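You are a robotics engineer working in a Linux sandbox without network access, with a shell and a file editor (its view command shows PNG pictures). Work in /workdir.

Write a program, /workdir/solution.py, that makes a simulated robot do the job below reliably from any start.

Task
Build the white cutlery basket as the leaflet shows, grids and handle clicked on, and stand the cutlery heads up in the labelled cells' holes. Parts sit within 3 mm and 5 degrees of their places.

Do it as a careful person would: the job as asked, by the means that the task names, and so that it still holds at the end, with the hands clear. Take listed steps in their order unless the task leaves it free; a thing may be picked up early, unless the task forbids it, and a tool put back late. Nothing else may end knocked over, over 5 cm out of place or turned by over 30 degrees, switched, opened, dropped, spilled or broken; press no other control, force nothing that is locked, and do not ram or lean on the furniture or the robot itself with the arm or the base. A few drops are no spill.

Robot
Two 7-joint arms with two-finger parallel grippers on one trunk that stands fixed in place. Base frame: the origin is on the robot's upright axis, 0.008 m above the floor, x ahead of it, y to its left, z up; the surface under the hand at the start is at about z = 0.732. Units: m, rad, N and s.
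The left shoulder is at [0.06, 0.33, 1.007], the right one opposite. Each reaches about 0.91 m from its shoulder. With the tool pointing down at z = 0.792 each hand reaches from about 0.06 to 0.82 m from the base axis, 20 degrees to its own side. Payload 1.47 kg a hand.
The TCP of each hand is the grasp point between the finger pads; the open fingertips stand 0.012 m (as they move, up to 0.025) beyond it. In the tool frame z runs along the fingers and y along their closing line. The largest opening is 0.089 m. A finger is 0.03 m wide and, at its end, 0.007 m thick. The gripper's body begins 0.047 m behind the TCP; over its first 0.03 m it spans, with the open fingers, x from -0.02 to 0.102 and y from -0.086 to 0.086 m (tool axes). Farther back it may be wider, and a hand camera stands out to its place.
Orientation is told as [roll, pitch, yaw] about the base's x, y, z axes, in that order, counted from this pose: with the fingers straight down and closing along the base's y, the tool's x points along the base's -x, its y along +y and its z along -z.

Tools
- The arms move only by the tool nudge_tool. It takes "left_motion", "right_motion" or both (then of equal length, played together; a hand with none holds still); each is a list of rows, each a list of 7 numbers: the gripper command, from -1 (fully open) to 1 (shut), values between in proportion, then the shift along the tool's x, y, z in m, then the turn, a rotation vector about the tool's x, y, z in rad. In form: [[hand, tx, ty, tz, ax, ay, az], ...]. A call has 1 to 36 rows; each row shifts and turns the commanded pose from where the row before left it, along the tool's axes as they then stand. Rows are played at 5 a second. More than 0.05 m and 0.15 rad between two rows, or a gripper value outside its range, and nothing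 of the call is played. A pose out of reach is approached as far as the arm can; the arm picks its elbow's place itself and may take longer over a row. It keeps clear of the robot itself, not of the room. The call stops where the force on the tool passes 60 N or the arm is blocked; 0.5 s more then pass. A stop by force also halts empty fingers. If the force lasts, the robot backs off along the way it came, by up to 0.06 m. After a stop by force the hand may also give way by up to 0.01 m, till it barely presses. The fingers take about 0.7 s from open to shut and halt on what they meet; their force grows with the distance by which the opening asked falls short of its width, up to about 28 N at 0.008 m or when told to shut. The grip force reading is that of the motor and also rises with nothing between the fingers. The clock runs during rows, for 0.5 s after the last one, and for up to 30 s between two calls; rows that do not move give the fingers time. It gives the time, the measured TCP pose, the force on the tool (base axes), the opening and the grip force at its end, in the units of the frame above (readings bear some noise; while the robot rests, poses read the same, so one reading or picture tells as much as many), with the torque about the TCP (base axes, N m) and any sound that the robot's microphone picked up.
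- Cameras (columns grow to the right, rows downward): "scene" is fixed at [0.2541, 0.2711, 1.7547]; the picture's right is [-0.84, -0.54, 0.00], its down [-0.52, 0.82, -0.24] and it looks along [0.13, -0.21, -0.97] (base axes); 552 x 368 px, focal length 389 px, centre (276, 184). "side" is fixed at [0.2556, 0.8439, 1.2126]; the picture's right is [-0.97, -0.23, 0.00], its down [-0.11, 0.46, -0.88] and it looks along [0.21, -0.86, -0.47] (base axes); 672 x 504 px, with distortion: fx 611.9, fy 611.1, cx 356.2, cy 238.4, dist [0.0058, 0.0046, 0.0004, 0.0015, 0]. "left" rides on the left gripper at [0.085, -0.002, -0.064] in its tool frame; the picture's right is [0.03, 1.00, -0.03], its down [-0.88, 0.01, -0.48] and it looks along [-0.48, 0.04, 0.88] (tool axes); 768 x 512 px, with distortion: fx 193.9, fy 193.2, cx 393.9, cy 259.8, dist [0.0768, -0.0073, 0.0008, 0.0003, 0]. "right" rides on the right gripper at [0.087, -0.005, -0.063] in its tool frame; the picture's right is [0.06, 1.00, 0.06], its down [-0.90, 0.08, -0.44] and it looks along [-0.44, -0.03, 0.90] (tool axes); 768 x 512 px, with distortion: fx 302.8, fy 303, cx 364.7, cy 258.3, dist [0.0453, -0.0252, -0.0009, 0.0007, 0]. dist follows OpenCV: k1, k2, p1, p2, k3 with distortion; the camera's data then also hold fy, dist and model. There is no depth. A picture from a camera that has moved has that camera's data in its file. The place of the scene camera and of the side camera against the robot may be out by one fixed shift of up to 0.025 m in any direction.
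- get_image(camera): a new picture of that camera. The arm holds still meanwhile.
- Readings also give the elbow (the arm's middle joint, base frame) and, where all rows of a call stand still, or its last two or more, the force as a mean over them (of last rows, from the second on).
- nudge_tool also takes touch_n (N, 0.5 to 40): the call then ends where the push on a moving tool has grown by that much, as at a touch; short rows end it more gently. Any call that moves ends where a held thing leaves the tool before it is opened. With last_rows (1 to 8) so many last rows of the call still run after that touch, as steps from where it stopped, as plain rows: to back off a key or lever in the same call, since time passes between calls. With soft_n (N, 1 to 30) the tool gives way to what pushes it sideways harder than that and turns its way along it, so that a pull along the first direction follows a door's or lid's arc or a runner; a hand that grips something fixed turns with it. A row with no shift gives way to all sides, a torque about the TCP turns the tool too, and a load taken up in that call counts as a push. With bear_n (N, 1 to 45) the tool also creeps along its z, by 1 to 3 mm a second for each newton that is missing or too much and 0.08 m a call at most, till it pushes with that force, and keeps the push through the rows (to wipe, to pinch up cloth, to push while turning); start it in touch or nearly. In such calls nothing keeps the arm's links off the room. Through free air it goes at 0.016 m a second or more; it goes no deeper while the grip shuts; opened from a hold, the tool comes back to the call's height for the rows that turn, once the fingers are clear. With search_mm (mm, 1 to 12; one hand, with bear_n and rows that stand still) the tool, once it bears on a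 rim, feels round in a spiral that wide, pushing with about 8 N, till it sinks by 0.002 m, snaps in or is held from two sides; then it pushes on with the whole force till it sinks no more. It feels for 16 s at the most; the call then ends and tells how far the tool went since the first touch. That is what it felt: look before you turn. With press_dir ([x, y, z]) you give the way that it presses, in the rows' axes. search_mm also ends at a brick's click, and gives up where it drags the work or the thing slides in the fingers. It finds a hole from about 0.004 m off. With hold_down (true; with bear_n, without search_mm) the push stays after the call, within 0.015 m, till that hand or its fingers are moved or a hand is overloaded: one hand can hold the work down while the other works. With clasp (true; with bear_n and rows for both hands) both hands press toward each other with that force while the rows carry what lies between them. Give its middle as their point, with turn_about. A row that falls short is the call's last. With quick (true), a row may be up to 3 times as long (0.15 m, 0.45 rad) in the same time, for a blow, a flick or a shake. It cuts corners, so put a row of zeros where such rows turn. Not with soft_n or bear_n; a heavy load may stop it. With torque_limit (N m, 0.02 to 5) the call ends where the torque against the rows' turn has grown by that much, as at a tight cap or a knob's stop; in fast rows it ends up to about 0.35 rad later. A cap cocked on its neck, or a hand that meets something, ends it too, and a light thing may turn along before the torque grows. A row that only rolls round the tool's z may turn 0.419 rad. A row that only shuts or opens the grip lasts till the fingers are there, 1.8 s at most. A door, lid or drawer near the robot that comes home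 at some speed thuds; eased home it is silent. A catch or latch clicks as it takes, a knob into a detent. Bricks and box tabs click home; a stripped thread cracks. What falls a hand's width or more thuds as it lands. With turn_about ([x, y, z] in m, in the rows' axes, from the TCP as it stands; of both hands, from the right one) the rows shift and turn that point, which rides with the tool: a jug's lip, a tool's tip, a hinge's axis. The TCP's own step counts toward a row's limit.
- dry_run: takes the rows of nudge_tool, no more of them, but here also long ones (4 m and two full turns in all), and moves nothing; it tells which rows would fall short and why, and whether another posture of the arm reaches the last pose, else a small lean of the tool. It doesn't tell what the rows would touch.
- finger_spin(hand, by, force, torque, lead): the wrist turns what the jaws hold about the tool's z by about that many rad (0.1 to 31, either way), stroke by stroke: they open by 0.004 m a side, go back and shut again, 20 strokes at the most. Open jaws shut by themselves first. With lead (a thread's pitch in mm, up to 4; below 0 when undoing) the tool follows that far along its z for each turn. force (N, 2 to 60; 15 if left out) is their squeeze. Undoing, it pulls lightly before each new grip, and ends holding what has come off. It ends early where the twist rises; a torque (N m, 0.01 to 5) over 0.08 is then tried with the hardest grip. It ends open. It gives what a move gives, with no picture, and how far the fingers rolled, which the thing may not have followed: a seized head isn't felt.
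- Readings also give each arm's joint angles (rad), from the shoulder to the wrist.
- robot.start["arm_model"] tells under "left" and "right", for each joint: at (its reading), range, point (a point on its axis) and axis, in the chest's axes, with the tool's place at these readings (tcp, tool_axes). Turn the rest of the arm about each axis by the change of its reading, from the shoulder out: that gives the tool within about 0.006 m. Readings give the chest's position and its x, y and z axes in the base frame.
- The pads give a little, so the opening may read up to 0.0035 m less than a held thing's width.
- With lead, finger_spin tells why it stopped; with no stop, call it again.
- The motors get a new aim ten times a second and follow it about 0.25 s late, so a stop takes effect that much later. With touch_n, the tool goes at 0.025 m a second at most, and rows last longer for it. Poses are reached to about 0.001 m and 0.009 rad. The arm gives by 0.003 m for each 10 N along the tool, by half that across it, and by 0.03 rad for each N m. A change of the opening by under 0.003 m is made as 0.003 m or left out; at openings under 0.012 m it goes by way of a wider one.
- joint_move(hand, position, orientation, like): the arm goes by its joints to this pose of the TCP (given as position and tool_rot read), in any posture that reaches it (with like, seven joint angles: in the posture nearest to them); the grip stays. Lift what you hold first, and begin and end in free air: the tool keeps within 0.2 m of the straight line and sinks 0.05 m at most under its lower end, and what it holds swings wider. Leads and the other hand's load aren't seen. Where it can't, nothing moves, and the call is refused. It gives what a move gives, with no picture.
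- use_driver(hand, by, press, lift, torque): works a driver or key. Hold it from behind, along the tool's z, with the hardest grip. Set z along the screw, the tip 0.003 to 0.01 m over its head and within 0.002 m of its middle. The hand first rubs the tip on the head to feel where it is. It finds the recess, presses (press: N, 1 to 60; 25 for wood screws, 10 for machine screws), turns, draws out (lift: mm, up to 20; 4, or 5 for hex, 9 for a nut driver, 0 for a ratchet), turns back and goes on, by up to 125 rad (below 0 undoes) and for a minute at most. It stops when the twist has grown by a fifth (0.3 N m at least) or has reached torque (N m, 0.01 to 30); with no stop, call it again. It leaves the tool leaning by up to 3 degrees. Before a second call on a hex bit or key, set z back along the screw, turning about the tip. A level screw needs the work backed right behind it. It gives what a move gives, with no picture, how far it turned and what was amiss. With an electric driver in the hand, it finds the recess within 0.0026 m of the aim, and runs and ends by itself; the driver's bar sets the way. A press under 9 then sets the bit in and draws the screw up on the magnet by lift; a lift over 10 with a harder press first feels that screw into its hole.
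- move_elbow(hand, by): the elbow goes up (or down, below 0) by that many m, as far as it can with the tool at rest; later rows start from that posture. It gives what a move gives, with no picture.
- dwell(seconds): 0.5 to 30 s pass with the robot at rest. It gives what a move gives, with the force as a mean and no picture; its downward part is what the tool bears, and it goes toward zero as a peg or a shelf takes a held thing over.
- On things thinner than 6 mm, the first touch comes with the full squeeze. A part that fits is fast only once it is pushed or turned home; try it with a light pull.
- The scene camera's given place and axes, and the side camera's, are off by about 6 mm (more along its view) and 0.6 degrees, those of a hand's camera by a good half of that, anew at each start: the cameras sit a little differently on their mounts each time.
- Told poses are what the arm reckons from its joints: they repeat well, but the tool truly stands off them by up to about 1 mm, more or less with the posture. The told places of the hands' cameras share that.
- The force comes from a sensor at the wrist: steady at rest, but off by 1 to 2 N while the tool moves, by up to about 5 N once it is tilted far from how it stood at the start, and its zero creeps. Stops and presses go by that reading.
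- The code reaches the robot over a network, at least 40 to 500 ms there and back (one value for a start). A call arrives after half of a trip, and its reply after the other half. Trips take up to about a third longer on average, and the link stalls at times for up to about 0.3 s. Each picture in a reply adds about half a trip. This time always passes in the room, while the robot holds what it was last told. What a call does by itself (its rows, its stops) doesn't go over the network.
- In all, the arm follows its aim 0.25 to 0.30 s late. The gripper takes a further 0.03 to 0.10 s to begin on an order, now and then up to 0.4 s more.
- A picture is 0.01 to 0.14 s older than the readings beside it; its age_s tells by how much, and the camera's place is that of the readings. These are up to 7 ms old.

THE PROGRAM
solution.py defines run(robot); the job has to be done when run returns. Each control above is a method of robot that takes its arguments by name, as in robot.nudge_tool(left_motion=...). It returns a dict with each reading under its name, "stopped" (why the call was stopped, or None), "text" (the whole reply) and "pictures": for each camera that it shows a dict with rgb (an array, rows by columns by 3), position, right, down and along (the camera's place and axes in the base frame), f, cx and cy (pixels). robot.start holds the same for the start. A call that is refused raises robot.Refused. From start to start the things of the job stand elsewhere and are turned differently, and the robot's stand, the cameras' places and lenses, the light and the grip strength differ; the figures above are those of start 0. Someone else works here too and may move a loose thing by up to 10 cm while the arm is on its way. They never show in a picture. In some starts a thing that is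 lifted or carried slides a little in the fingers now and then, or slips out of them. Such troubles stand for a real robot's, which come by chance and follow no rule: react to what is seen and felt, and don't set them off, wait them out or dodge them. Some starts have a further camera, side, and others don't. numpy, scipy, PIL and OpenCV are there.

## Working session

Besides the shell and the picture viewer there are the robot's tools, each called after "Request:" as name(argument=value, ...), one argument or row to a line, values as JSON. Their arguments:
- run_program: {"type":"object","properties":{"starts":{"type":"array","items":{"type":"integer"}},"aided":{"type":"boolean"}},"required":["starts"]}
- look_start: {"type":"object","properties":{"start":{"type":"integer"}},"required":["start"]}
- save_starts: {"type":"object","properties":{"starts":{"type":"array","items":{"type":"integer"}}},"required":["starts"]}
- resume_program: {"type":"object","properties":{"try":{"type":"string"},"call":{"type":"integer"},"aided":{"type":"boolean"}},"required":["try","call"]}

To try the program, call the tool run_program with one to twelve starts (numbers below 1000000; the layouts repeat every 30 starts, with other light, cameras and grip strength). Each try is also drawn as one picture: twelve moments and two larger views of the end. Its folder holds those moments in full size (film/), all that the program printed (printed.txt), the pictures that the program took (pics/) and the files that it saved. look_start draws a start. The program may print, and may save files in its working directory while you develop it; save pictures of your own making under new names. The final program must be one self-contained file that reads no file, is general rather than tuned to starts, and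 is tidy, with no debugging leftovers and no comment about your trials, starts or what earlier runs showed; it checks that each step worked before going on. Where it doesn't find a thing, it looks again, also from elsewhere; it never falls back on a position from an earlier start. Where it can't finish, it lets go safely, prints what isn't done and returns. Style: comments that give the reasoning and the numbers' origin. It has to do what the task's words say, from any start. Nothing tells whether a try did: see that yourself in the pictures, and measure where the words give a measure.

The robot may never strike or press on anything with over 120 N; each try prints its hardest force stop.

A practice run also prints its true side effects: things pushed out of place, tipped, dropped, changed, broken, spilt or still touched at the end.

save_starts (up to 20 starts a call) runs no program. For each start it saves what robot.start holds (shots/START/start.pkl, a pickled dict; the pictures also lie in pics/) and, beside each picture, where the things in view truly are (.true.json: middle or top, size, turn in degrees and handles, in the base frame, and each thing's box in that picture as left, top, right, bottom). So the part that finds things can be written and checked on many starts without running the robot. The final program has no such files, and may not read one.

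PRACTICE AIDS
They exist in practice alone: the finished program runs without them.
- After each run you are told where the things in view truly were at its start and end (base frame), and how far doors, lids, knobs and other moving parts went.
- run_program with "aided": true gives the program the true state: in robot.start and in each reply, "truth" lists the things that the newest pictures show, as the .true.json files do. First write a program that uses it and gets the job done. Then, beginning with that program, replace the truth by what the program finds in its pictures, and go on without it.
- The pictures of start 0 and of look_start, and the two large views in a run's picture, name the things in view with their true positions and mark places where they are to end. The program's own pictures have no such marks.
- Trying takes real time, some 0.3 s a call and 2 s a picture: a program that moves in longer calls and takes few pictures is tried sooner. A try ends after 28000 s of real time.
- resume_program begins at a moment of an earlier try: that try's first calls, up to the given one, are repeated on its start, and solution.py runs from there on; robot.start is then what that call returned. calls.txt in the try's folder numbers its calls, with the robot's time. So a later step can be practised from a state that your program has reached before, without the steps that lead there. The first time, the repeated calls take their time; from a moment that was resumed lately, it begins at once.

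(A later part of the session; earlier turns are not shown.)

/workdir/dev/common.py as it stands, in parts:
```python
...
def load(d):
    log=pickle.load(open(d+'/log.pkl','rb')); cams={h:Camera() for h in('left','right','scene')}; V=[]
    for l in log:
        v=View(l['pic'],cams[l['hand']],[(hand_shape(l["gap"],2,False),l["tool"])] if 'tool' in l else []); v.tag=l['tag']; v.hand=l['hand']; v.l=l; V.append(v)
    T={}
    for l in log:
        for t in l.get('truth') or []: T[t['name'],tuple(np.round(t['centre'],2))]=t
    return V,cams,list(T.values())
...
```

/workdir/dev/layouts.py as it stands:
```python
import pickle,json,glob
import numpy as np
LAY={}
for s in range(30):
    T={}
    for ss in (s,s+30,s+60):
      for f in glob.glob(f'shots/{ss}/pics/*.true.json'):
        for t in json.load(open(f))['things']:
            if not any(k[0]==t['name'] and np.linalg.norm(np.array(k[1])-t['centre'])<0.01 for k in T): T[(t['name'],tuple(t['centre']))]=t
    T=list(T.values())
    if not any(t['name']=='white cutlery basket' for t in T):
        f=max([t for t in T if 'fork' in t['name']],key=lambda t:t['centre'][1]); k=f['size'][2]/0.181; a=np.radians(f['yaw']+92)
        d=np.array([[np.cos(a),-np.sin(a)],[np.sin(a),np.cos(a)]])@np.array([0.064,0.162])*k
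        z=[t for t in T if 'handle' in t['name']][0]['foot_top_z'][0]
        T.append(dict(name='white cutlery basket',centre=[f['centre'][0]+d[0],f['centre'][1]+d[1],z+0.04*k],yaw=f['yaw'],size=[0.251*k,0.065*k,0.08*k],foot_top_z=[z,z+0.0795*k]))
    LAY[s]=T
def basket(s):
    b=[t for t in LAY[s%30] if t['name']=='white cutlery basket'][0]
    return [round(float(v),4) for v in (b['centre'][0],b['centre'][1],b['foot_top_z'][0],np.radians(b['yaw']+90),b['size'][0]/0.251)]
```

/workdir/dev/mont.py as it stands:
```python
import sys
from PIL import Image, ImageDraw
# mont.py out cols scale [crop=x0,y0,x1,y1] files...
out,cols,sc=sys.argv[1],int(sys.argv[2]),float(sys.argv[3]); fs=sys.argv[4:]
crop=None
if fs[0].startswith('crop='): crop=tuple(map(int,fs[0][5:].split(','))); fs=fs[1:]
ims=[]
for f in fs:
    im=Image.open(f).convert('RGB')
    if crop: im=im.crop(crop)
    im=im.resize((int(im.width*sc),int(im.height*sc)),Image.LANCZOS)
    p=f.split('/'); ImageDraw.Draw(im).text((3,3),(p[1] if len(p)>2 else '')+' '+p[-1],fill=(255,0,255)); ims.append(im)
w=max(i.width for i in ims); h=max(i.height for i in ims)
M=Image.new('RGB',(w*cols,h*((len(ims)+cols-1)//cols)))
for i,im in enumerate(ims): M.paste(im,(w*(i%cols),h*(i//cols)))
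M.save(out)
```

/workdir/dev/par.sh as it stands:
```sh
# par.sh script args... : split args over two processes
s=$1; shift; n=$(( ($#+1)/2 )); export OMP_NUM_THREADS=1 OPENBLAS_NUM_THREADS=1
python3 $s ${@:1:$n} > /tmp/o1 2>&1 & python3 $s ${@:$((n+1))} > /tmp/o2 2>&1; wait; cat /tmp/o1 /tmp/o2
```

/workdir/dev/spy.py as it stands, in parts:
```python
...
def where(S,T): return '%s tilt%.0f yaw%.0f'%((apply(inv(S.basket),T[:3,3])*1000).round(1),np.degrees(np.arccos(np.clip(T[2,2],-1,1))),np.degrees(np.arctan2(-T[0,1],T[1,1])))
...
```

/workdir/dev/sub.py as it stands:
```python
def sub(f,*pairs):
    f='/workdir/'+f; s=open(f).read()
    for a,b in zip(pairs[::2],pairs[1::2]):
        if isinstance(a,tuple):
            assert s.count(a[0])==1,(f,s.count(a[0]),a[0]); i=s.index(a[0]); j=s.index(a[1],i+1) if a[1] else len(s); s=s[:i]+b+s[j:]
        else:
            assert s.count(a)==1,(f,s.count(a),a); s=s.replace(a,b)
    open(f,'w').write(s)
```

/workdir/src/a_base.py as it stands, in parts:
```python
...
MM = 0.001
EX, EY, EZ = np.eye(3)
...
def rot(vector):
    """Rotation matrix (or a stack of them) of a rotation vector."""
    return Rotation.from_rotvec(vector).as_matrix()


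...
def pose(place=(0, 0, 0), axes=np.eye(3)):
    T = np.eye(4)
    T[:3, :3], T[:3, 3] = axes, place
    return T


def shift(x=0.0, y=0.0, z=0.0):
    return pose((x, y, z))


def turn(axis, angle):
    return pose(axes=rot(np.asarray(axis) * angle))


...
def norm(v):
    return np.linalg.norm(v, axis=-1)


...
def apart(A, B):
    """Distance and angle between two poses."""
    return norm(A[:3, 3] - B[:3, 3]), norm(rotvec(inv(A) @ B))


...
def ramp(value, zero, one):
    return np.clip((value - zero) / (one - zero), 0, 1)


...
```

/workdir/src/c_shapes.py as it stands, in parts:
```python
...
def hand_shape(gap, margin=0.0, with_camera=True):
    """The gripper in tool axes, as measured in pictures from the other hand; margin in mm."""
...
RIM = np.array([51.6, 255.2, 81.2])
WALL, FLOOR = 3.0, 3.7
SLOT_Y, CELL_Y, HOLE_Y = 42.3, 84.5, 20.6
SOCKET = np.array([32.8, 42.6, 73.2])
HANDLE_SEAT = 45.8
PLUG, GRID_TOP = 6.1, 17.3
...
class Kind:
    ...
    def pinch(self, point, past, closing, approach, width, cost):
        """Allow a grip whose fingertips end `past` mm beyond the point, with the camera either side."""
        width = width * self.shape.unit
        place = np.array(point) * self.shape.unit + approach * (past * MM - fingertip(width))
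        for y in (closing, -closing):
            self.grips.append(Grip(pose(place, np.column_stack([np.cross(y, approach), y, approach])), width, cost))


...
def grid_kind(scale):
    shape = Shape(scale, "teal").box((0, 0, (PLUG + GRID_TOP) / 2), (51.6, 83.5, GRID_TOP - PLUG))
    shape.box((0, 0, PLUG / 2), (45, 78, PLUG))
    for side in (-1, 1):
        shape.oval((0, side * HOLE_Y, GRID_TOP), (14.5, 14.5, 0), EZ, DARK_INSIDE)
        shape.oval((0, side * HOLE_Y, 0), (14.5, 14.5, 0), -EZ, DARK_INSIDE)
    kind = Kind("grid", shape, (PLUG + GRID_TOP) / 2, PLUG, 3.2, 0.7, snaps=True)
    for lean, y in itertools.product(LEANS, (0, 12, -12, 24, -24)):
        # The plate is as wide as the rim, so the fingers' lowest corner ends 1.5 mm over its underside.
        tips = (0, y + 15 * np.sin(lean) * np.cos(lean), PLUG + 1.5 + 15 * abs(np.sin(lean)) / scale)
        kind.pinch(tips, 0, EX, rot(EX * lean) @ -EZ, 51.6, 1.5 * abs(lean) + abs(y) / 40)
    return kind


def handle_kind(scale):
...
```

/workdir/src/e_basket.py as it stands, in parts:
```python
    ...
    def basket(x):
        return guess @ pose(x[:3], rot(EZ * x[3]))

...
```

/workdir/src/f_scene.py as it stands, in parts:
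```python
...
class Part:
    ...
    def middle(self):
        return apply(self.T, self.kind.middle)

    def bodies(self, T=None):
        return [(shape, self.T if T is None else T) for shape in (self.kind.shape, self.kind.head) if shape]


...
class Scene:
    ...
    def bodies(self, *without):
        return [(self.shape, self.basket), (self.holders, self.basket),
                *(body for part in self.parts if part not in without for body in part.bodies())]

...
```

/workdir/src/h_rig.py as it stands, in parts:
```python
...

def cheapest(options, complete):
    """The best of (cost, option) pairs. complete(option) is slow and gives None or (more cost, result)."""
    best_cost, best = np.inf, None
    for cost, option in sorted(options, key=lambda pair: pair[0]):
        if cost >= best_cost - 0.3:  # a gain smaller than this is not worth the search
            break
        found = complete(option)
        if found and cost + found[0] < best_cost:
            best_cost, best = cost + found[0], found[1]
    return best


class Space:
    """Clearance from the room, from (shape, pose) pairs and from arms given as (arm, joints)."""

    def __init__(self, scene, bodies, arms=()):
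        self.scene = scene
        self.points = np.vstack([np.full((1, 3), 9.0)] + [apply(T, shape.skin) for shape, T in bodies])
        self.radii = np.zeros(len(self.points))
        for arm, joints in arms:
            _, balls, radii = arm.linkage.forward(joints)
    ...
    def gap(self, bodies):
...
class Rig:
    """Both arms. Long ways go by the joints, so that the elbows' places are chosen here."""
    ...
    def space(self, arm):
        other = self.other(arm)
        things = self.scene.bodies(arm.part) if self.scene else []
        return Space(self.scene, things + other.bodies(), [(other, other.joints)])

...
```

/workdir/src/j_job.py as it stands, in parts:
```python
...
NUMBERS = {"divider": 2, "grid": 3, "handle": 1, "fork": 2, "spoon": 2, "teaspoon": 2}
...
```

```bash
cd /workdir && cat > src/i_plan.py <<'E'


# ----------------------------------------------------------------------------------------------
# Choosing the hand and the grip
# ----------------------------------------------------------------------------------------------

HOVER = 0.014    # a carried part first stops this far over its goal, as it may have slid in the fingers
STANDOFF = 0.04  # this far from its grip the open hand is clear of the part
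LET_GO = 0.01    # the fingers open by this much to let go

# Where a part is to go: it is let go at most `fall` over the pose T, and meets nothing above `mouth`.
Goal = collections.namedtuple("Goal", "T mouth fall")
Pick = collections.namedtuple("Pick", "part twin stance way opening")
Put = collections.namedtuple("Put", "goal stance height way")
Plan = collections.namedtuple("Plan", "arm grip pick put")


def raised(T, height):
    return shift(z=height) @ T


def way_out(space, arm, stance, gap):
    """The clearer of two ways for the open hand to come or go, with its clearance and end stance."""
    ways = [(0.0, None, None)]
    for way in (-stance.T[:3, 2], EZ)[:2 if stance.T[2, 2] < -0.3 else 1]:
        poses = [pose(way * d) @ stance.T for d in np.linspace(0, STANDOFF, 4)]
        out = space.stance(arm, poses[-1], stance.joints)
        if out:
            ways.append((min(space.gap([(hand_shape(gap), T)]) for T in poses), way, out))
    return max(ways, key=lambda way: min(way[0], 0.006))


def plan_pick(space, arm, part, twin, grip):
    """The cost and the details of taking the part with this grip, or None."""
    T = part.T @ twin @ grip.T
    stance = space.stance(arm, T)
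    if not stance or space.gap([(hand_shape(grip.width), T)]) < 0 or not space.stance(arm, raised(T, 0.12), stance.joints):
        return None
    for spare, need in ((0.028, 0.006), (0.016, 0.004), (0.01, 0.002), (0.006, 0.0003)):
        clearance, way, out = way_out(space, arm, stance, grip.width + spare)
        if clearance > need:
            return stance.cost + 3 * ramp(need, 0.004, 0), Pick(part, twin, out, way, grip.width + spare)
    return None


def plan_put(space, arm, goal, grip):
    """The cost and the details of bringing a part in this grip to the goal, or None."""
    def is_clear(height):
        return space.gap([(hand_shape(grip.width + more), raised(T, height)) for more in (0, LET_GO)]) > 0.5 * MM

    T = goal.T @ grip.T
    hover = space.stance(arm, raised(T, goal.mouth + HOVER))
    if not hover or not is_clear(goal.fall) or not space.stance(arm, raised(hover.T, 0.04), hover.joints):
        return None
    height = min(itertools.takewhile(is_clear, np.arange(0, goal.mouth + HOVER, 0.003)[::-1]), default=np.inf)
    height += 0.003 * (height > 0)  # something is in the way there, so keep a margin
    low = height <= goal.fall and space.stance(arm, raised(T, height), hover.joints)
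    if not low:
        return None
    clearance, way, _ = way_out(space, arm, low, grip.width + LET_GO)
    return (max(hover.cost, low.cost) + 25 * height, Put(goal, hover, height, way)) if clearance > 0 else None


def plan_transfer(rig, parts, goals, failed):
    """The best plan that takes one of the parts to one of the goals; plans like failed ones cost more."""
    def complete(option):
        arm, part, twin, grip = option
        pick = plan_pick(spaces[part], arm, part, twin, grip)
        puts = filter(None, (plan_put(spaces[part], arm, goal, grip) for goal in goals))
        put = pick and min(itertools.islice(puts, 2), key=lambda put: put[0], default=None)
        return put and (pick[0] + put[0], Plan(arm, grip, pick[1], put[1]))

    def cost(arm, part, twin, grip):
        across = ramp(part.middle[1] * np.sign(arm.linkage.shoulder[1]), 0.05, -0.15)
        alike = sum(plan.arm is arm and apart(plan.grip.T, grip.T)[1] < 0.15 for plan in failed)
        return grip.cost + 3 * across + 1.5 * alike

    spaces = {part: Space(rig.scene, rig.scene.bodies(part)) for part in parts}
    options = [(arm, part, twin, grip) for arm in rig.arms for part in parts for twin in part.kind.twins[::2]
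               for grip in part.kind.grips if (part.T @ twin @ grip.T)[2, 2] < 0.15]
    return cheapest(((cost(*option), option) for option in options), complete)
E
cat > dev/t22.py <<'E'
exec(open('dev/c2.py').read()); sys.path.insert(0,'dev'); from layouts import LAY,basket
class R: pass
def world(s):
    r=R(); r.start=pickle.load(open(f'shots/{s}/start.pkl','rb')); rig=Rig(r); x,y,z,a,k=basket(s); k*=0.982
    T=LAY[s]
    if s==9: T=[t for f in glob.glob('shots/9/pics/*.true.json') for t in json.load(open(f))['things']]; T=list({(t['name'],tuple(t['centre'])):t for t in T}.values()); x,y=.7355+.0075*np.cos(a),.0752+.0075*np.sin(a); z=.755
    S=rig.scene=Scene(pose((x,y,z),rot(EZ*a))@shift(-0.00725*k),k)
    for kind in S.kinds:
        for t in [t for t in T if t['name'].split()[-1]==kind.name][:NUMBERS[kind.name]]:
            S.parts.append(Part(kind,pose(t['centre'],rot(EZ*np.radians(t['yaw']+90)))@(turn(EY,np.pi/2) if kind.head else np.eye(4))@shift(z=-t['size'][2]/2)))
    d,g,h,f,sp,te=S.kinds
    seats=[(d,(0,y,FLOOR)) for y in(SLOT_Y,-SLOT_Y)]+[(g,(0,y,RIM[2]-PLUG)) for y in(CELL_Y,0,-CELL_Y)]+[(h,(SOCKET[0],0,HANDLE_SEAT))]+[(c,(0,y+e,FLOOR)) for c,y in((f,CELL_Y),(sp,0),(te,-CELL_Y)) for e in(HOLE_Y,-HOLE_Y)]
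    return rig,S,seats
if __name__=='__main__' and 'W' not in globals():
  for s in map(int,sys.argv[1:]):
    rig,S,seats=world(s); o=[]; t0=time.time()
    for kind,p in seats:
        G=S.basket@pose(np.array(p)*S.unit); parts=[q for q in S.parts if q.kind is kind and not q.seated]
        if not parts: o.append('--'); continue
        pl=plan_transfer(rig,parts,[Goal(G@t,kind.mouth,kind.guided-MM) for t in kind.twins[:2]],[])
        q=pl.pick.part if pl else parts[0]; q.T=G; q.seated=True
        o.append('%s%s%.1f/%.0f,%.0f h%.0f'%(kind.name[0],pl.arm.name[0].upper(),pl.grip.cost,pl.pick.stance.cost,pl.put.stance.cost,pl.put.height*1000) if pl else kind.name.upper()+'!!')
    print(s,'%.2f'%S.basket[0,3],*o[1:7],*o[-1:],*[x for x in o if '!' in x],'%.0fs'%(time.time()-t0),flush=True)
E
bash dev/par.sh dev/t22.py 0 1 4 5 9 13 14 20 25 11 27 21
```

```text
0 0.46 dL0.0/0,0 h0 gL0.0/0,0 h0 gL0.0/0,0 h0 gL0.6/0,0 h0 hL0.0/0,0 h0 fR0.0/0,0 h39 tR0.0/0,1 h39 43s
1 0.69 dL0.4/0,0 h0 gL0.0/0,0 h0 gL0.3/0,0 h0 gL0.9/0,0 h0 hL0.6/0,0 h0 fR0.0/0,0 h39 tR0.2/0,0 h39 44s
4 0.70 dL0.4/0,0 h0 gL0.0/0,0 h0 gL0.3/0,0 h0 gL0.9/0,1 h0 hL0.6/0,0 h0 fR0.0/0,0 h42 tR0.0/0,1 h42 37s
5 0.69 dL0.2/1,0 h0 gL0.0/0,0 h0 gL0.3/0,0 h0 gL0.9/0,0 h0 hL1.0/0,1 h0 fR0.1/0,0 h39 tR0.2/0,0 h39 35s
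9 0.74 dL0.4/0,0 h0 gL0.0/0,0 h0 gL0.6/0,0 h0 gL0.9/1,1 h0 hL0.8/0,0 h0 fR0.0/0,0 h42 tR0.1/0,1 h45 35s
13 0.66 dL0.4/0,0 h0 gL0.0/0,1 h0 gL0.6/0,0 h0 GRID!! hL1.0/0,0 h0 fR0.0/0,0 h39 tR0.1/0,0 h39 GRID!! 89s
14 0.68 dL0.6/0,0 h9 gL0.0/0,0 h0 gL0.6/0,0 h0 gR0.0/0,0 h0 hL0.6/0,0 h0 fR0.1/0,0 h39 tR0.1/0,1 h45 48s
20 0.66 dL0.2/0,0 h0 gL0.0/0,0 h0 gL0.0/0,0 h0 gL1.2/0,0 h0 hL0.4/0,0 h0 fR0.0/0,0 h42 tR0.1/0,0 h39 36s
25 0.71 dL0.4/0,0 h0 gL0.3/0,0 h0 gL0.6/0,0 h0 GRID!! hL3.0/0,0 h6 fR0.1/0,0 h39 tR0.2/0,0 h39 GRID!! 35s
11 0.50 dL0.0/0,0 h0 gL0.0/0,0 h0 gL0.0/0,0 h0 gL0.6/0,0 h0 hL0.0/0,0 h0 fR0.0/0,0 h42 tR0.2/0,0 h39 30s
27 0.43 dL0.0/0,0 h0 gL0.0/0,0 h0 gL0.0/0,0 h0 gL0.9/0,0 h0 hL0.0/0,0 h0 fR0.0/0,0 h39 tR0.0/1,0 h48 57s
21 0.61 dL0.0/0,0 h0 gL0.0/0,0 h0 gL0.0/0,0 h0 GRID!! hL0.0/0,0 h0 fR0.0/0,0 h39 tR0.0/0,0 h45 GRID!! 57s
```

```bash
cd /workdir && python3 -m cProfile -s tottime dev/t22.py 0 | head -18 | cut -c1-140; python3 -c "
import sys; sys.path.insert(0,'dev')
from layouts import *
for s in range(30):
  for t in LAY[s]:
    if t.get('tilt',0) not in (0,90,2) and 'leaflet' not in t['name'] or ('grid' in t['name'] and t['foot_top_z'][0]<basket(s)[2]-0.002): print(s,t['name'],t['tilt'],round(t['foot_top_z'][0]-basket(s)[2],3),end='; ')"
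```

```text
0 0.46 dL0.0/0,0 h0 gL0.0/0,0 h0 gL0.0/0,0 h0 gL0.6/0,0 h0 hL0.0/0,0 h0 fR0.0/0,0 h39 tR0.0/0,1 h39 50s
         17458582 function calls (17411277 primitive calls) in 50.437 seconds

   Ordered by: internal time

   ncalls  tottime  percall  cumtime  percall filename:lineno(function)
   355798    9.621    0.000    9.621    0.000 {method 'reduce' of 'numpy.ufunc' objects}
    36329    5.995    0.000   17.152    0.000 c_shapes.py:103(distance)
  1953805    4.647    0.000    4.647    0.000 _methods.py:98(_clip)
  1889108    4.184    0.000    5.395    0.000 c_shapes.py:107(<genexpr>)
   181216    3.131    0.000    3.163    0.000 a_base.py:51(apply)
    26461    2.722    0.000   29.606    0.001 h_rig.py:44(gap)
     7362    2.382    0.000    9.289    0.001 h_rig.py:53(link_gap)
     7369    2.119    0.000    5.414    0.001 b_kin.py:35(inverse)
    62483    2.042    0.000    5.995    0.000 _linalg.py:2623(norm)
   145817    1.884    0.000    1.884    0.000 a_base.py:24(rot)
    14314    1.578    0.000    3.514    0.000 b_kin.py:20(forward)
  1597951    1.374    0.000    1.374    0.000 {built-in method builtins.abs}
1 teal grid 16 -0.012; 7 grey divider 3 0.0; 7 teal grid 11 -0.012; 9 teal grid 18 -0.013; 9 teal grid 18 -0.013; 11 yellow teaspoon 93 0.006; 12 grey divider 3 0.0; 13 teal grid 7 -0.011; 15 teal grid 18 -0.012; 16 grey divider 5 0.0; 16 teal grid 25 -0.012; 18 teal grid 19 -0.013; 21 teal grid 7 -0.012; 27 teal grid 12 -0.012; 28 teal grid 12 -0.011; 
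```

```bash
cd /workdir && PYTHONPATH=dev python3 - <<'E'
from sub import sub
sub('src/h_rig.py',('def cheapest','class Space'),'''def cheapest(options, complete):
    """The best of (cost, option) pairs. complete(option) is slow and gives None or (more cost, result)."""
    best_cost, best, in_vain = np.inf, None, 0
    for cost, option in sorted(options, key=lambda pair: pair[0]):
        if cost >= best_cost - 0.3 - 0.03 * in_vain:  # the longer the search, the more it has to promise
            break
        found, in_vain = complete(option), in_vain + 1
        if found and cost + found[0] < best_cost:
            best_cost, best, in_vain = cost + found[0], found[1], 0
    return best


''')
sub('src/c_shapes.py','''1.5 * abs(lean) + abs(y) / 40)
''','''1.5 * abs(lean) + abs(y) / 40)
        if abs(lean) < 0.3:  # on the table, right beside the board, only its top 5 mm can be had
            kind.pinch(tips, -5, EX, rot(EX * lean) @ -EZ, 51.6, 3 + 5 * abs(lean) + abs(y) / 40)
''')
sub('src/i_plan.py','''        alike = sum(''','''        # The part that is hardest to reach goes first, while the nearest seats are still free.
        handy = ramp(norm(part.middle - arm.linkage.shoulder), 0.68, 0.55) * (part.kind.name == "grid")
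        alike = sum(''','3 * across + 1.5 * alike','5 * across + 3 * handy + 1.5 * alike')
E
bash dev/par.sh dev/t22.py $(seq 0 29) | cut -c1-150
```

```text
0 0.46 dL0.0/0,0 h0 gL0.0/0,0 h0 gL0.0/0,0 h0 gL0.3/1,0 h0 hL0.0/0,0 h0 fR0.0/0,0 h39 tR0.0/0,1 h39 17s
1 0.69 dL0.4/0,0 h0 gL0.0/0,0 h0 gL0.3/0,0 h0 gL0.6/0,1 h0 hL0.6/0,0 h0 fR0.0/0,0 h39 tR0.2/0,0 h39 17s
2 0.44 dL0.0/0,0 h0 gL0.0/1,0 h0 gL0.3/0,0 h0 gL0.6/0,0 h0 hL0.0/0,0 h0 fR0.1/0,0 h39 tR0.0/0,1 h42 16s
3 0.47 dL0.0/0,0 h0 gL0.0/1,0 h0 gL0.6/0,0 h0 gR0.0/0,0 h0 hL0.0/0,0 h0 fR0.0/0,0 h42 tR1.5/0,1 h60 14s
4 0.70 dL0.4/0,0 h0 gL0.0/0,0 h0 gL0.9/0,0 h0 gL0.6/0,1 h0 hL0.6/0,0 h0 fR0.0/0,0 h42 tR0.0/0,1 h42 15s
5 0.69 dL0.2/1,0 h0 gL0.3/0,0 h0 gL0.3/0,0 h0 gL0.6/0,1 h0 hL1.0/0,1 h0 fR0.1/0,0 h39 tR0.2/0,0 h39 14s
6 0.55 dL0.0/0,0 h0 gL0.0/0,0 h0 gL0.0/0,0 h0 gL1.2/0,0 h0 hL0.0/0,0 h0 fR0.0/0,0 h42 tR0.2/0,0 h45 16s
7 0.55 dL0.0/0,0 h0 gL0.0/0,0 h0 gL0.0/0,0 h0 gL0.6/0,0 h0 hL0.0/0,0 h0 fR0.0/0,0 h39 tR1.5/0,0 h57 16s
8 0.46 dL0.0/0,0 h0 gL0.0/0,0 h0 gL0.0/0,0 h0 gL0.0/0,0 h0 hL0.0/0,0 h0 fR0.0/0,0 h48 tR0.0/1,0 h48 21s
9 0.74 dL0.4/0,0 h0 gL0.0/0,0 h0 gL0.3/0,1 h0 gL0.9/0,1 h0 hL0.8/0,0 h0 fR0.0/0,0 h42 tR0.1/0,1 h45 15s
10 0.54 dL0.0/1,0 h0 gL0.0/0,0 h0 gL0.0/0,0 h0 gL0.0/0,0 h0 hL0.0/0,0 h0 fR0.1/0,0 h39 tR0.1/0,1 h45 16s
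11 0.50 dL0.0/0,0 h0 gL0.0/0,0 h0 gL0.0/0,0 h0 gL0.3/1,0 h0 hL0.0/0,0 h0 fR0.0/0,0 h42 tR0.2/0,0 h39 13s
12 0.63 dL0.2/0,0 h0 gL0.0/0,0 h0 gL0.0/0,0 h0 gL0.3/0,1 h0 hL0.2/0,0 h0 fR0.0/0,0 h39 tR0.2/0,0 h36 15s
13 0.66 dL0.4/0,0 h0 gL0.0/0,1 h0 gL0.6/0,0 h0 GRID!! hL0.8/0,0 h0 fR0.0/0,0 h39 tR0.1/0,0 h39 GRID!! 28s
14 0.68 dL0.6/0,0 h9 gL0.0/0,0 h0 gR0.0/0,1 h0 gL0.9/0,0 h0 hL0.6/0,0 h0 fR0.1/0,0 h39 tR0.1/0,1 h45 17s
15 0.55 dL0.0/0,0 h0 gL0.0/0,0 h0 gL0.0/0,0 h0 gL0.0/0,0 h0 hL0.0/0,0 h0 fR0.0/0,0 h39 tR0.0/0,0 h39 14s
16 0.55 dL0.0/0,0 h0 gL0.0/0,0 h0 gL0.0/0,0 h0 gL0.0/0,0 h0 hL0.0/0,0 h0 fR0.0/0,0 h39 tR0.0/0,1 h39 15s
17 0.45 dL0.0/0,0 h0 gL0.0/0,0 h0 gL0.0/0,0 h0 gL0.6/0,0 h0 hL0.0/0,0 h0 fR0.0/0,0 h45 tR0.2/1,0 h36 23s
18 0.62 dL0.2/0,0 h0 gL0.0/0,0 h0 gL0.0/0,0 h0 gL0.3/0,0 h0 hL0.6/0,0 h0 fR0.0/0,0 h42 tR0.2/0,0 h39 12s
19 0.47 dL0.0/0,0 h0 gL0.0/0,0 h0 gL0.0/1,0 h0 gL0.9/0,0 h0 hL0.0/0,0 h0 fR0.1/0,0 h39 tR0.1/1,0 h39 20s
20 0.66 dL0.2/0,0 h0 gL0.0/0,0 h0 gL0.0/0,0 h0 gL1.2/0,0 h0 hL0.4/0,0 h0 fR0.0/0,0 h42 tR0.1/0,0 h39 14s
21 0.61 dL0.0/0,0 h0 gL0.0/0,0 h0 gL0.0/0,0 h0 gL3.0/0,0 h0 hL0.0/0,0 h0 fR0.0/0,0 h39 tR0.0/0,0 h45 18s
22 0.49 dL0.0/0,0 h0 gL0.0/0,0 h0 gL0.0/0,0 h0 gL0.3/0,0 h0 hL0.0/0,0 h0 fR0.0/0,0 h42 tR1.5/0,1 h57 12s
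23 0.46 dL0.0/0,0 h0 gL0.0/0,0 h0 gL0.0/1,0 h0 gL0.3/1,0 h0 hL0.0/0,0 h0 fR0.0/0,0 h39 tR0.0/0,1 h39 15s
24 0.62 dL0.0/0,0 h0 gL0.0/0,0 h0 gL0.0/0,0 h0 gL0.6/0,0 h0 hL0.2/0,0 h0 fR0.1/0,0 h39 tR0.0/0,1 h42 14s
25 0.71 dL0.2/0,1 h0 gL0.0/0,1 h0 gL0.3/0,1 h0 GRID!! hL3.0/0,0 h6 fR0.1/0,0 h39 tR0.2/0,0 h39 GRID!! 13s
26 0.64 dL0.0/0,0 h0 gL0.0/0,0 h0 gL0.0/0,0 h0 gL0.3/0,1 h0 hL0.2/0,0 h0 fR0.0/0,0 h39 tR0.2/0,0 h36 14s
27 0.43 dL0.0/0,0 h0 gL0.0/0,0 h0 gL0.0/0,0 h0 gL0.9/0,0 h0 hL0.0/0,0 h0 fR0.0/0,0 h39 tR0.0/1,0 h48 24s
28 0.51 dL0.0/0,0 h0 gL0.0/0,0 h0 gL0.3/1,0 h0 gL0.9/0,0 h0 hL0.0/0,0 h0 fR0.0/0,0 h39 tR0.2/0,0 h48 16s
29 0.44 dL0.0/0,0 h0 gL0.0/0,0 h0 gL0.6/0,0 h0 gL0.0/0,0 h0 hL0.0/0,0 h0 fR0.1/0,0 h39 tR0.2/1,0 h39 19s
```

```bash
cd /workdir && cat > dev/t23.py <<'E'
W=1; exec(open('dev/t22.py').read())
for s in (13,25,21):
    rig,S,seats=world(s); g=S.kinds[1]
    for q,(k,p) in zip(S.parts[:2],seats): q.T=S.basket@pose(np.array(p)*S.unit)
    nm=lambda gr:'%d'%np.degrees(np.arcsin(gr.T[1,2]))+('s' if gr.cost>=3 else '')
    for q in [q for q in S.parts if q.kind is g]:
        sp=Space(S,S.bodies(q))
        print(s,where(S,q.T),q.middle,'reach',sorted({nm(gr) for gr in g.grips if sp.stance(rig.left,q.T@gr.T)}),'pick',sorted({nm(gr) for gr in g.grips if plan_pick(sp,rig.left,q,np.eye(4),gr)}))
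    for k,p in seats[2:5]:
        G=S.basket@pose(np.array(p)*S.unit)
        print('   seat',[sorted({nm(gr) for gr in g.grips if gr.cost<3 and plan_put(sp,a,Goal(G,g.mouth,g.guided-MM),gr)}) for a in rig.arms])
E
python3 dev/t23.py | tr -d "'"; python3 dev/mont.py v/a.png 3 1.6 crop=200,40,520,330 runs/013_start13/im/0{47,50,53}_left.png runs/013_start21/im/0{47,50,53}_left.png 2>&1 | tail -1; ls runs/013_start{13,21}/im | tr '\n' ' '
```

```text
13 [-165.   207.3    0.5] tilt0 yaw-131 [0.51 0.15 0.76] reach [-12, -12s, -24, -35, -48, -58, 0, 0s, 12, 12s, 24, 35, 48, 58, 68] pick [-12, -12s, -24, -35, -48, -58, 0, 0s, 12, 12s, 24, 48, 58, 68]
13 [-33.7 396.4  -8.5] tilt0 yaw-103 [0.65 0.33 0.76] reach [-12, -12s, -24, 0, 0s, 12, 12s, 24, 35, 48, 58, 68] pick [-12s, 0s, 12s]
13 [-37.7 300.1   0.5] tilt0 yaw-154 [0.64 0.23 0.76] reach [-12, -12s, -24, -35, -48, 0, 0s, 12, 12s, 24, 35, 48, 58, 68] pick [-12, -12s, -24, 0, 0s, 12, 12s, 24, 35, 48, 58, 68]
   seat [[-12, -24, -35, -48, -58, -68, 0, 12], [0, 12, 24, 35, 48, 58, 68]]
   seat [[-12, -24, -35, -48, -58, -68], [-12, -24, 0, 12, 24, 35, 48, 58, 68]]
   seat [[-24, -35, -48, -58, -68], [-12, -24, -35, -48, 0, 12, 24, 35, 48, 58, 68]]
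25 [-126.9  330.8    0. ] tilt0 yaw150 [0.61 0.38 0.76] reach [-12, -12s, -24, -35, -48, -58, -68, 0, 0s, 12, 12s, 24, 35, 48, 58] pick [-12, -12s, -24, -35, -48, -58, 0, 0s, 12, 12s, 24, 35, 48, 58]
25 [-187.6  200.7    0. ] tilt0 yaw-129 [0.54 0.26 0.76] reach [-12, -12s, -24, -35, -48, -58, 0, 0s, 12, 12s, 24, 35, 48, 58, 68] pick [-12, -12s, -24, -35, -48, -58, 0, 0s, 12, 12s, 24, 35, 48, 58, 68]
25 [ -8.5 295.    0. ] tilt0 yaw-12 [0.73 0.33 0.76] reach [-12, -12s, -24, -35, 0, 0s, 12, 12s, 24, 35, 48, 58] pick []
   seat [[-12, -24, -35, -48, -58, -68, 0, 12], [35, 48, 58]]
   seat [[-12, -24, -35, -48, -58, -68], [12, 24, 35, 48, 58, 68]]
   seat [[-24, -35, -48, -58], [0, 12, 24, 35, 48, 58, 68]]
21 [-179.3   77.    -0.5] tilt0 yaw179 [0.44 0.14 0.75] reach [-12, -12s, -24, -35, -48, -58, -68, 0, 0s, 12, 12s, 24, 35, 48, 58, 68] pick [-12, -12s, -24, -35, -48, -58, 0, 0s, 12, 12s, 24, 35, 48, 58, 68]
21 [-148.5  -33.7   -0.5] tilt0 yaw-5 [0.46 0.02 0.75] reach [-12, -12s, -24, -35, -48, -58, -68, 0, 0s, 12, 12s, 24, 35, 48, 58, 68] pick [-12, -12s, -24, -35, -48, -58, 0, 0s, 12, 12s, 24, 35, 48, 58]
21 [-17.3 394.4  -9.5] tilt0 yaw-93 [0.63 0.44 0.74] reach [-12, -12s, -24, -35, 0, 0s, 12, 12s, 24, 35, 48, 58, 68] pick [-12s, 0s, 12s]
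   seat [[-12, -24, -35, -48, -58, -68, 0, 12, 24, 35, 48, 58], [12, 24, 35, 48, 58]]
   seat [[-12, -24, -35, -48, -58, -68, 0, 12, 24, 35, 48], [-12, 0, 12, 24, 35, 48, 58, 68]]
   seat [[-12, -24, -35, -48, -58, 0, 12, 24], [-12, -24, -35, 0, 12, 24, 35, 48, 58, 68]]
runs/013_start13/im: 005_left.png 006_right.png 009_right.png 012_right.png 015_right.png 018_right.png 021_right.png 024_right.png 027_right.png 030_right.png 035_left.png 038_left.png 041_left.png 044_left.png 047_left.png 050_left.png 053_left.png 056_left.png  runs/013_start21/im: 005_left.png 006_right.png 009_right.png 012_right.png 015_right.png 018_right.png 021_right.png 024_right.png 027_right.png 030_right.png 035_left.png 038_left.png 041_left.png 044_left.png 047_left.png 050_left.png 053_left.png 056_left.png 
```

```bash
cd /workdir && cat > dev/t23.py <<'E'
W=1; exec(open('dev/t22.py').read())
rig,S,seats=world(25); g=S.kinds[1]; q=S.parts[4]; print([where(S,p.T) for p in S.parts[:6]],S.unit)
for gr in g.grips[::2]:
    T=q.T@gr.T
    if abs(gr.T[1,2])<0.45 and gr.cost<3: print('%d %.0f'%(np.degrees(np.arcsin(gr.T[1,2])),gr.T[1,3]*1000),[round(1000*Space(S,[b]).gap([(hand_shape(gr.width+.006),T)])) for b in ((S.holders,S.basket),S.parts[5].bodies()[0])],end='; ')
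E
python3 dev/t23.py; python3 dev/mont.py v/b.png 2 1.5 crop=150,50,650,400 shots/25/pics/000_left.png runs/013_start21/im/047_left.png runs/013_start21/im/050_left.png runs/013_start13/im/050_left.png
```

```text
['[-38.1 222.5   0. ] tilt0 yaw-6', '[-37.4 178.3   0. ] tilt0 yaw-6', '[-126.9  330.8    0. ] tilt0 yaw150', '[-187.6  200.7    0. ] tilt0 yaw-129', '[ -8.5 295.    0. ] tilt0 yaw-12', '[ 46.4 270.6   0.5] tilt0 yaw163'] 0.0010250116000000001
0 0 [9, -13]; 0 12 [9, -13]; 0 -12 [9, -13]; 0 25 [9, -14]; 0 -25 [9, -13]; 12 -1 [9, -14]; 12 11 [9, -15]; 12 -14 [9, -15]; 12 23 [9, -15]; 12 -26 [9, -14]; -12 1 [9, -13]; -12 14 [9, -14]; -12 -11 [9, -14]; -12 26 [9, -10]; -12 -23 [9, -14]; 24 -3 [9, -14]; 24 9 [9, -13]; 24 -15 [9, -14]; 24 22 [9, -13]; 24 -28 [9, -15]; -24 3 [9, -15]; -24 15 [9, -10]; -24 -9 [9, -14]; -24 28 [9, 1]; -24 -22 [9, -13]; 
```

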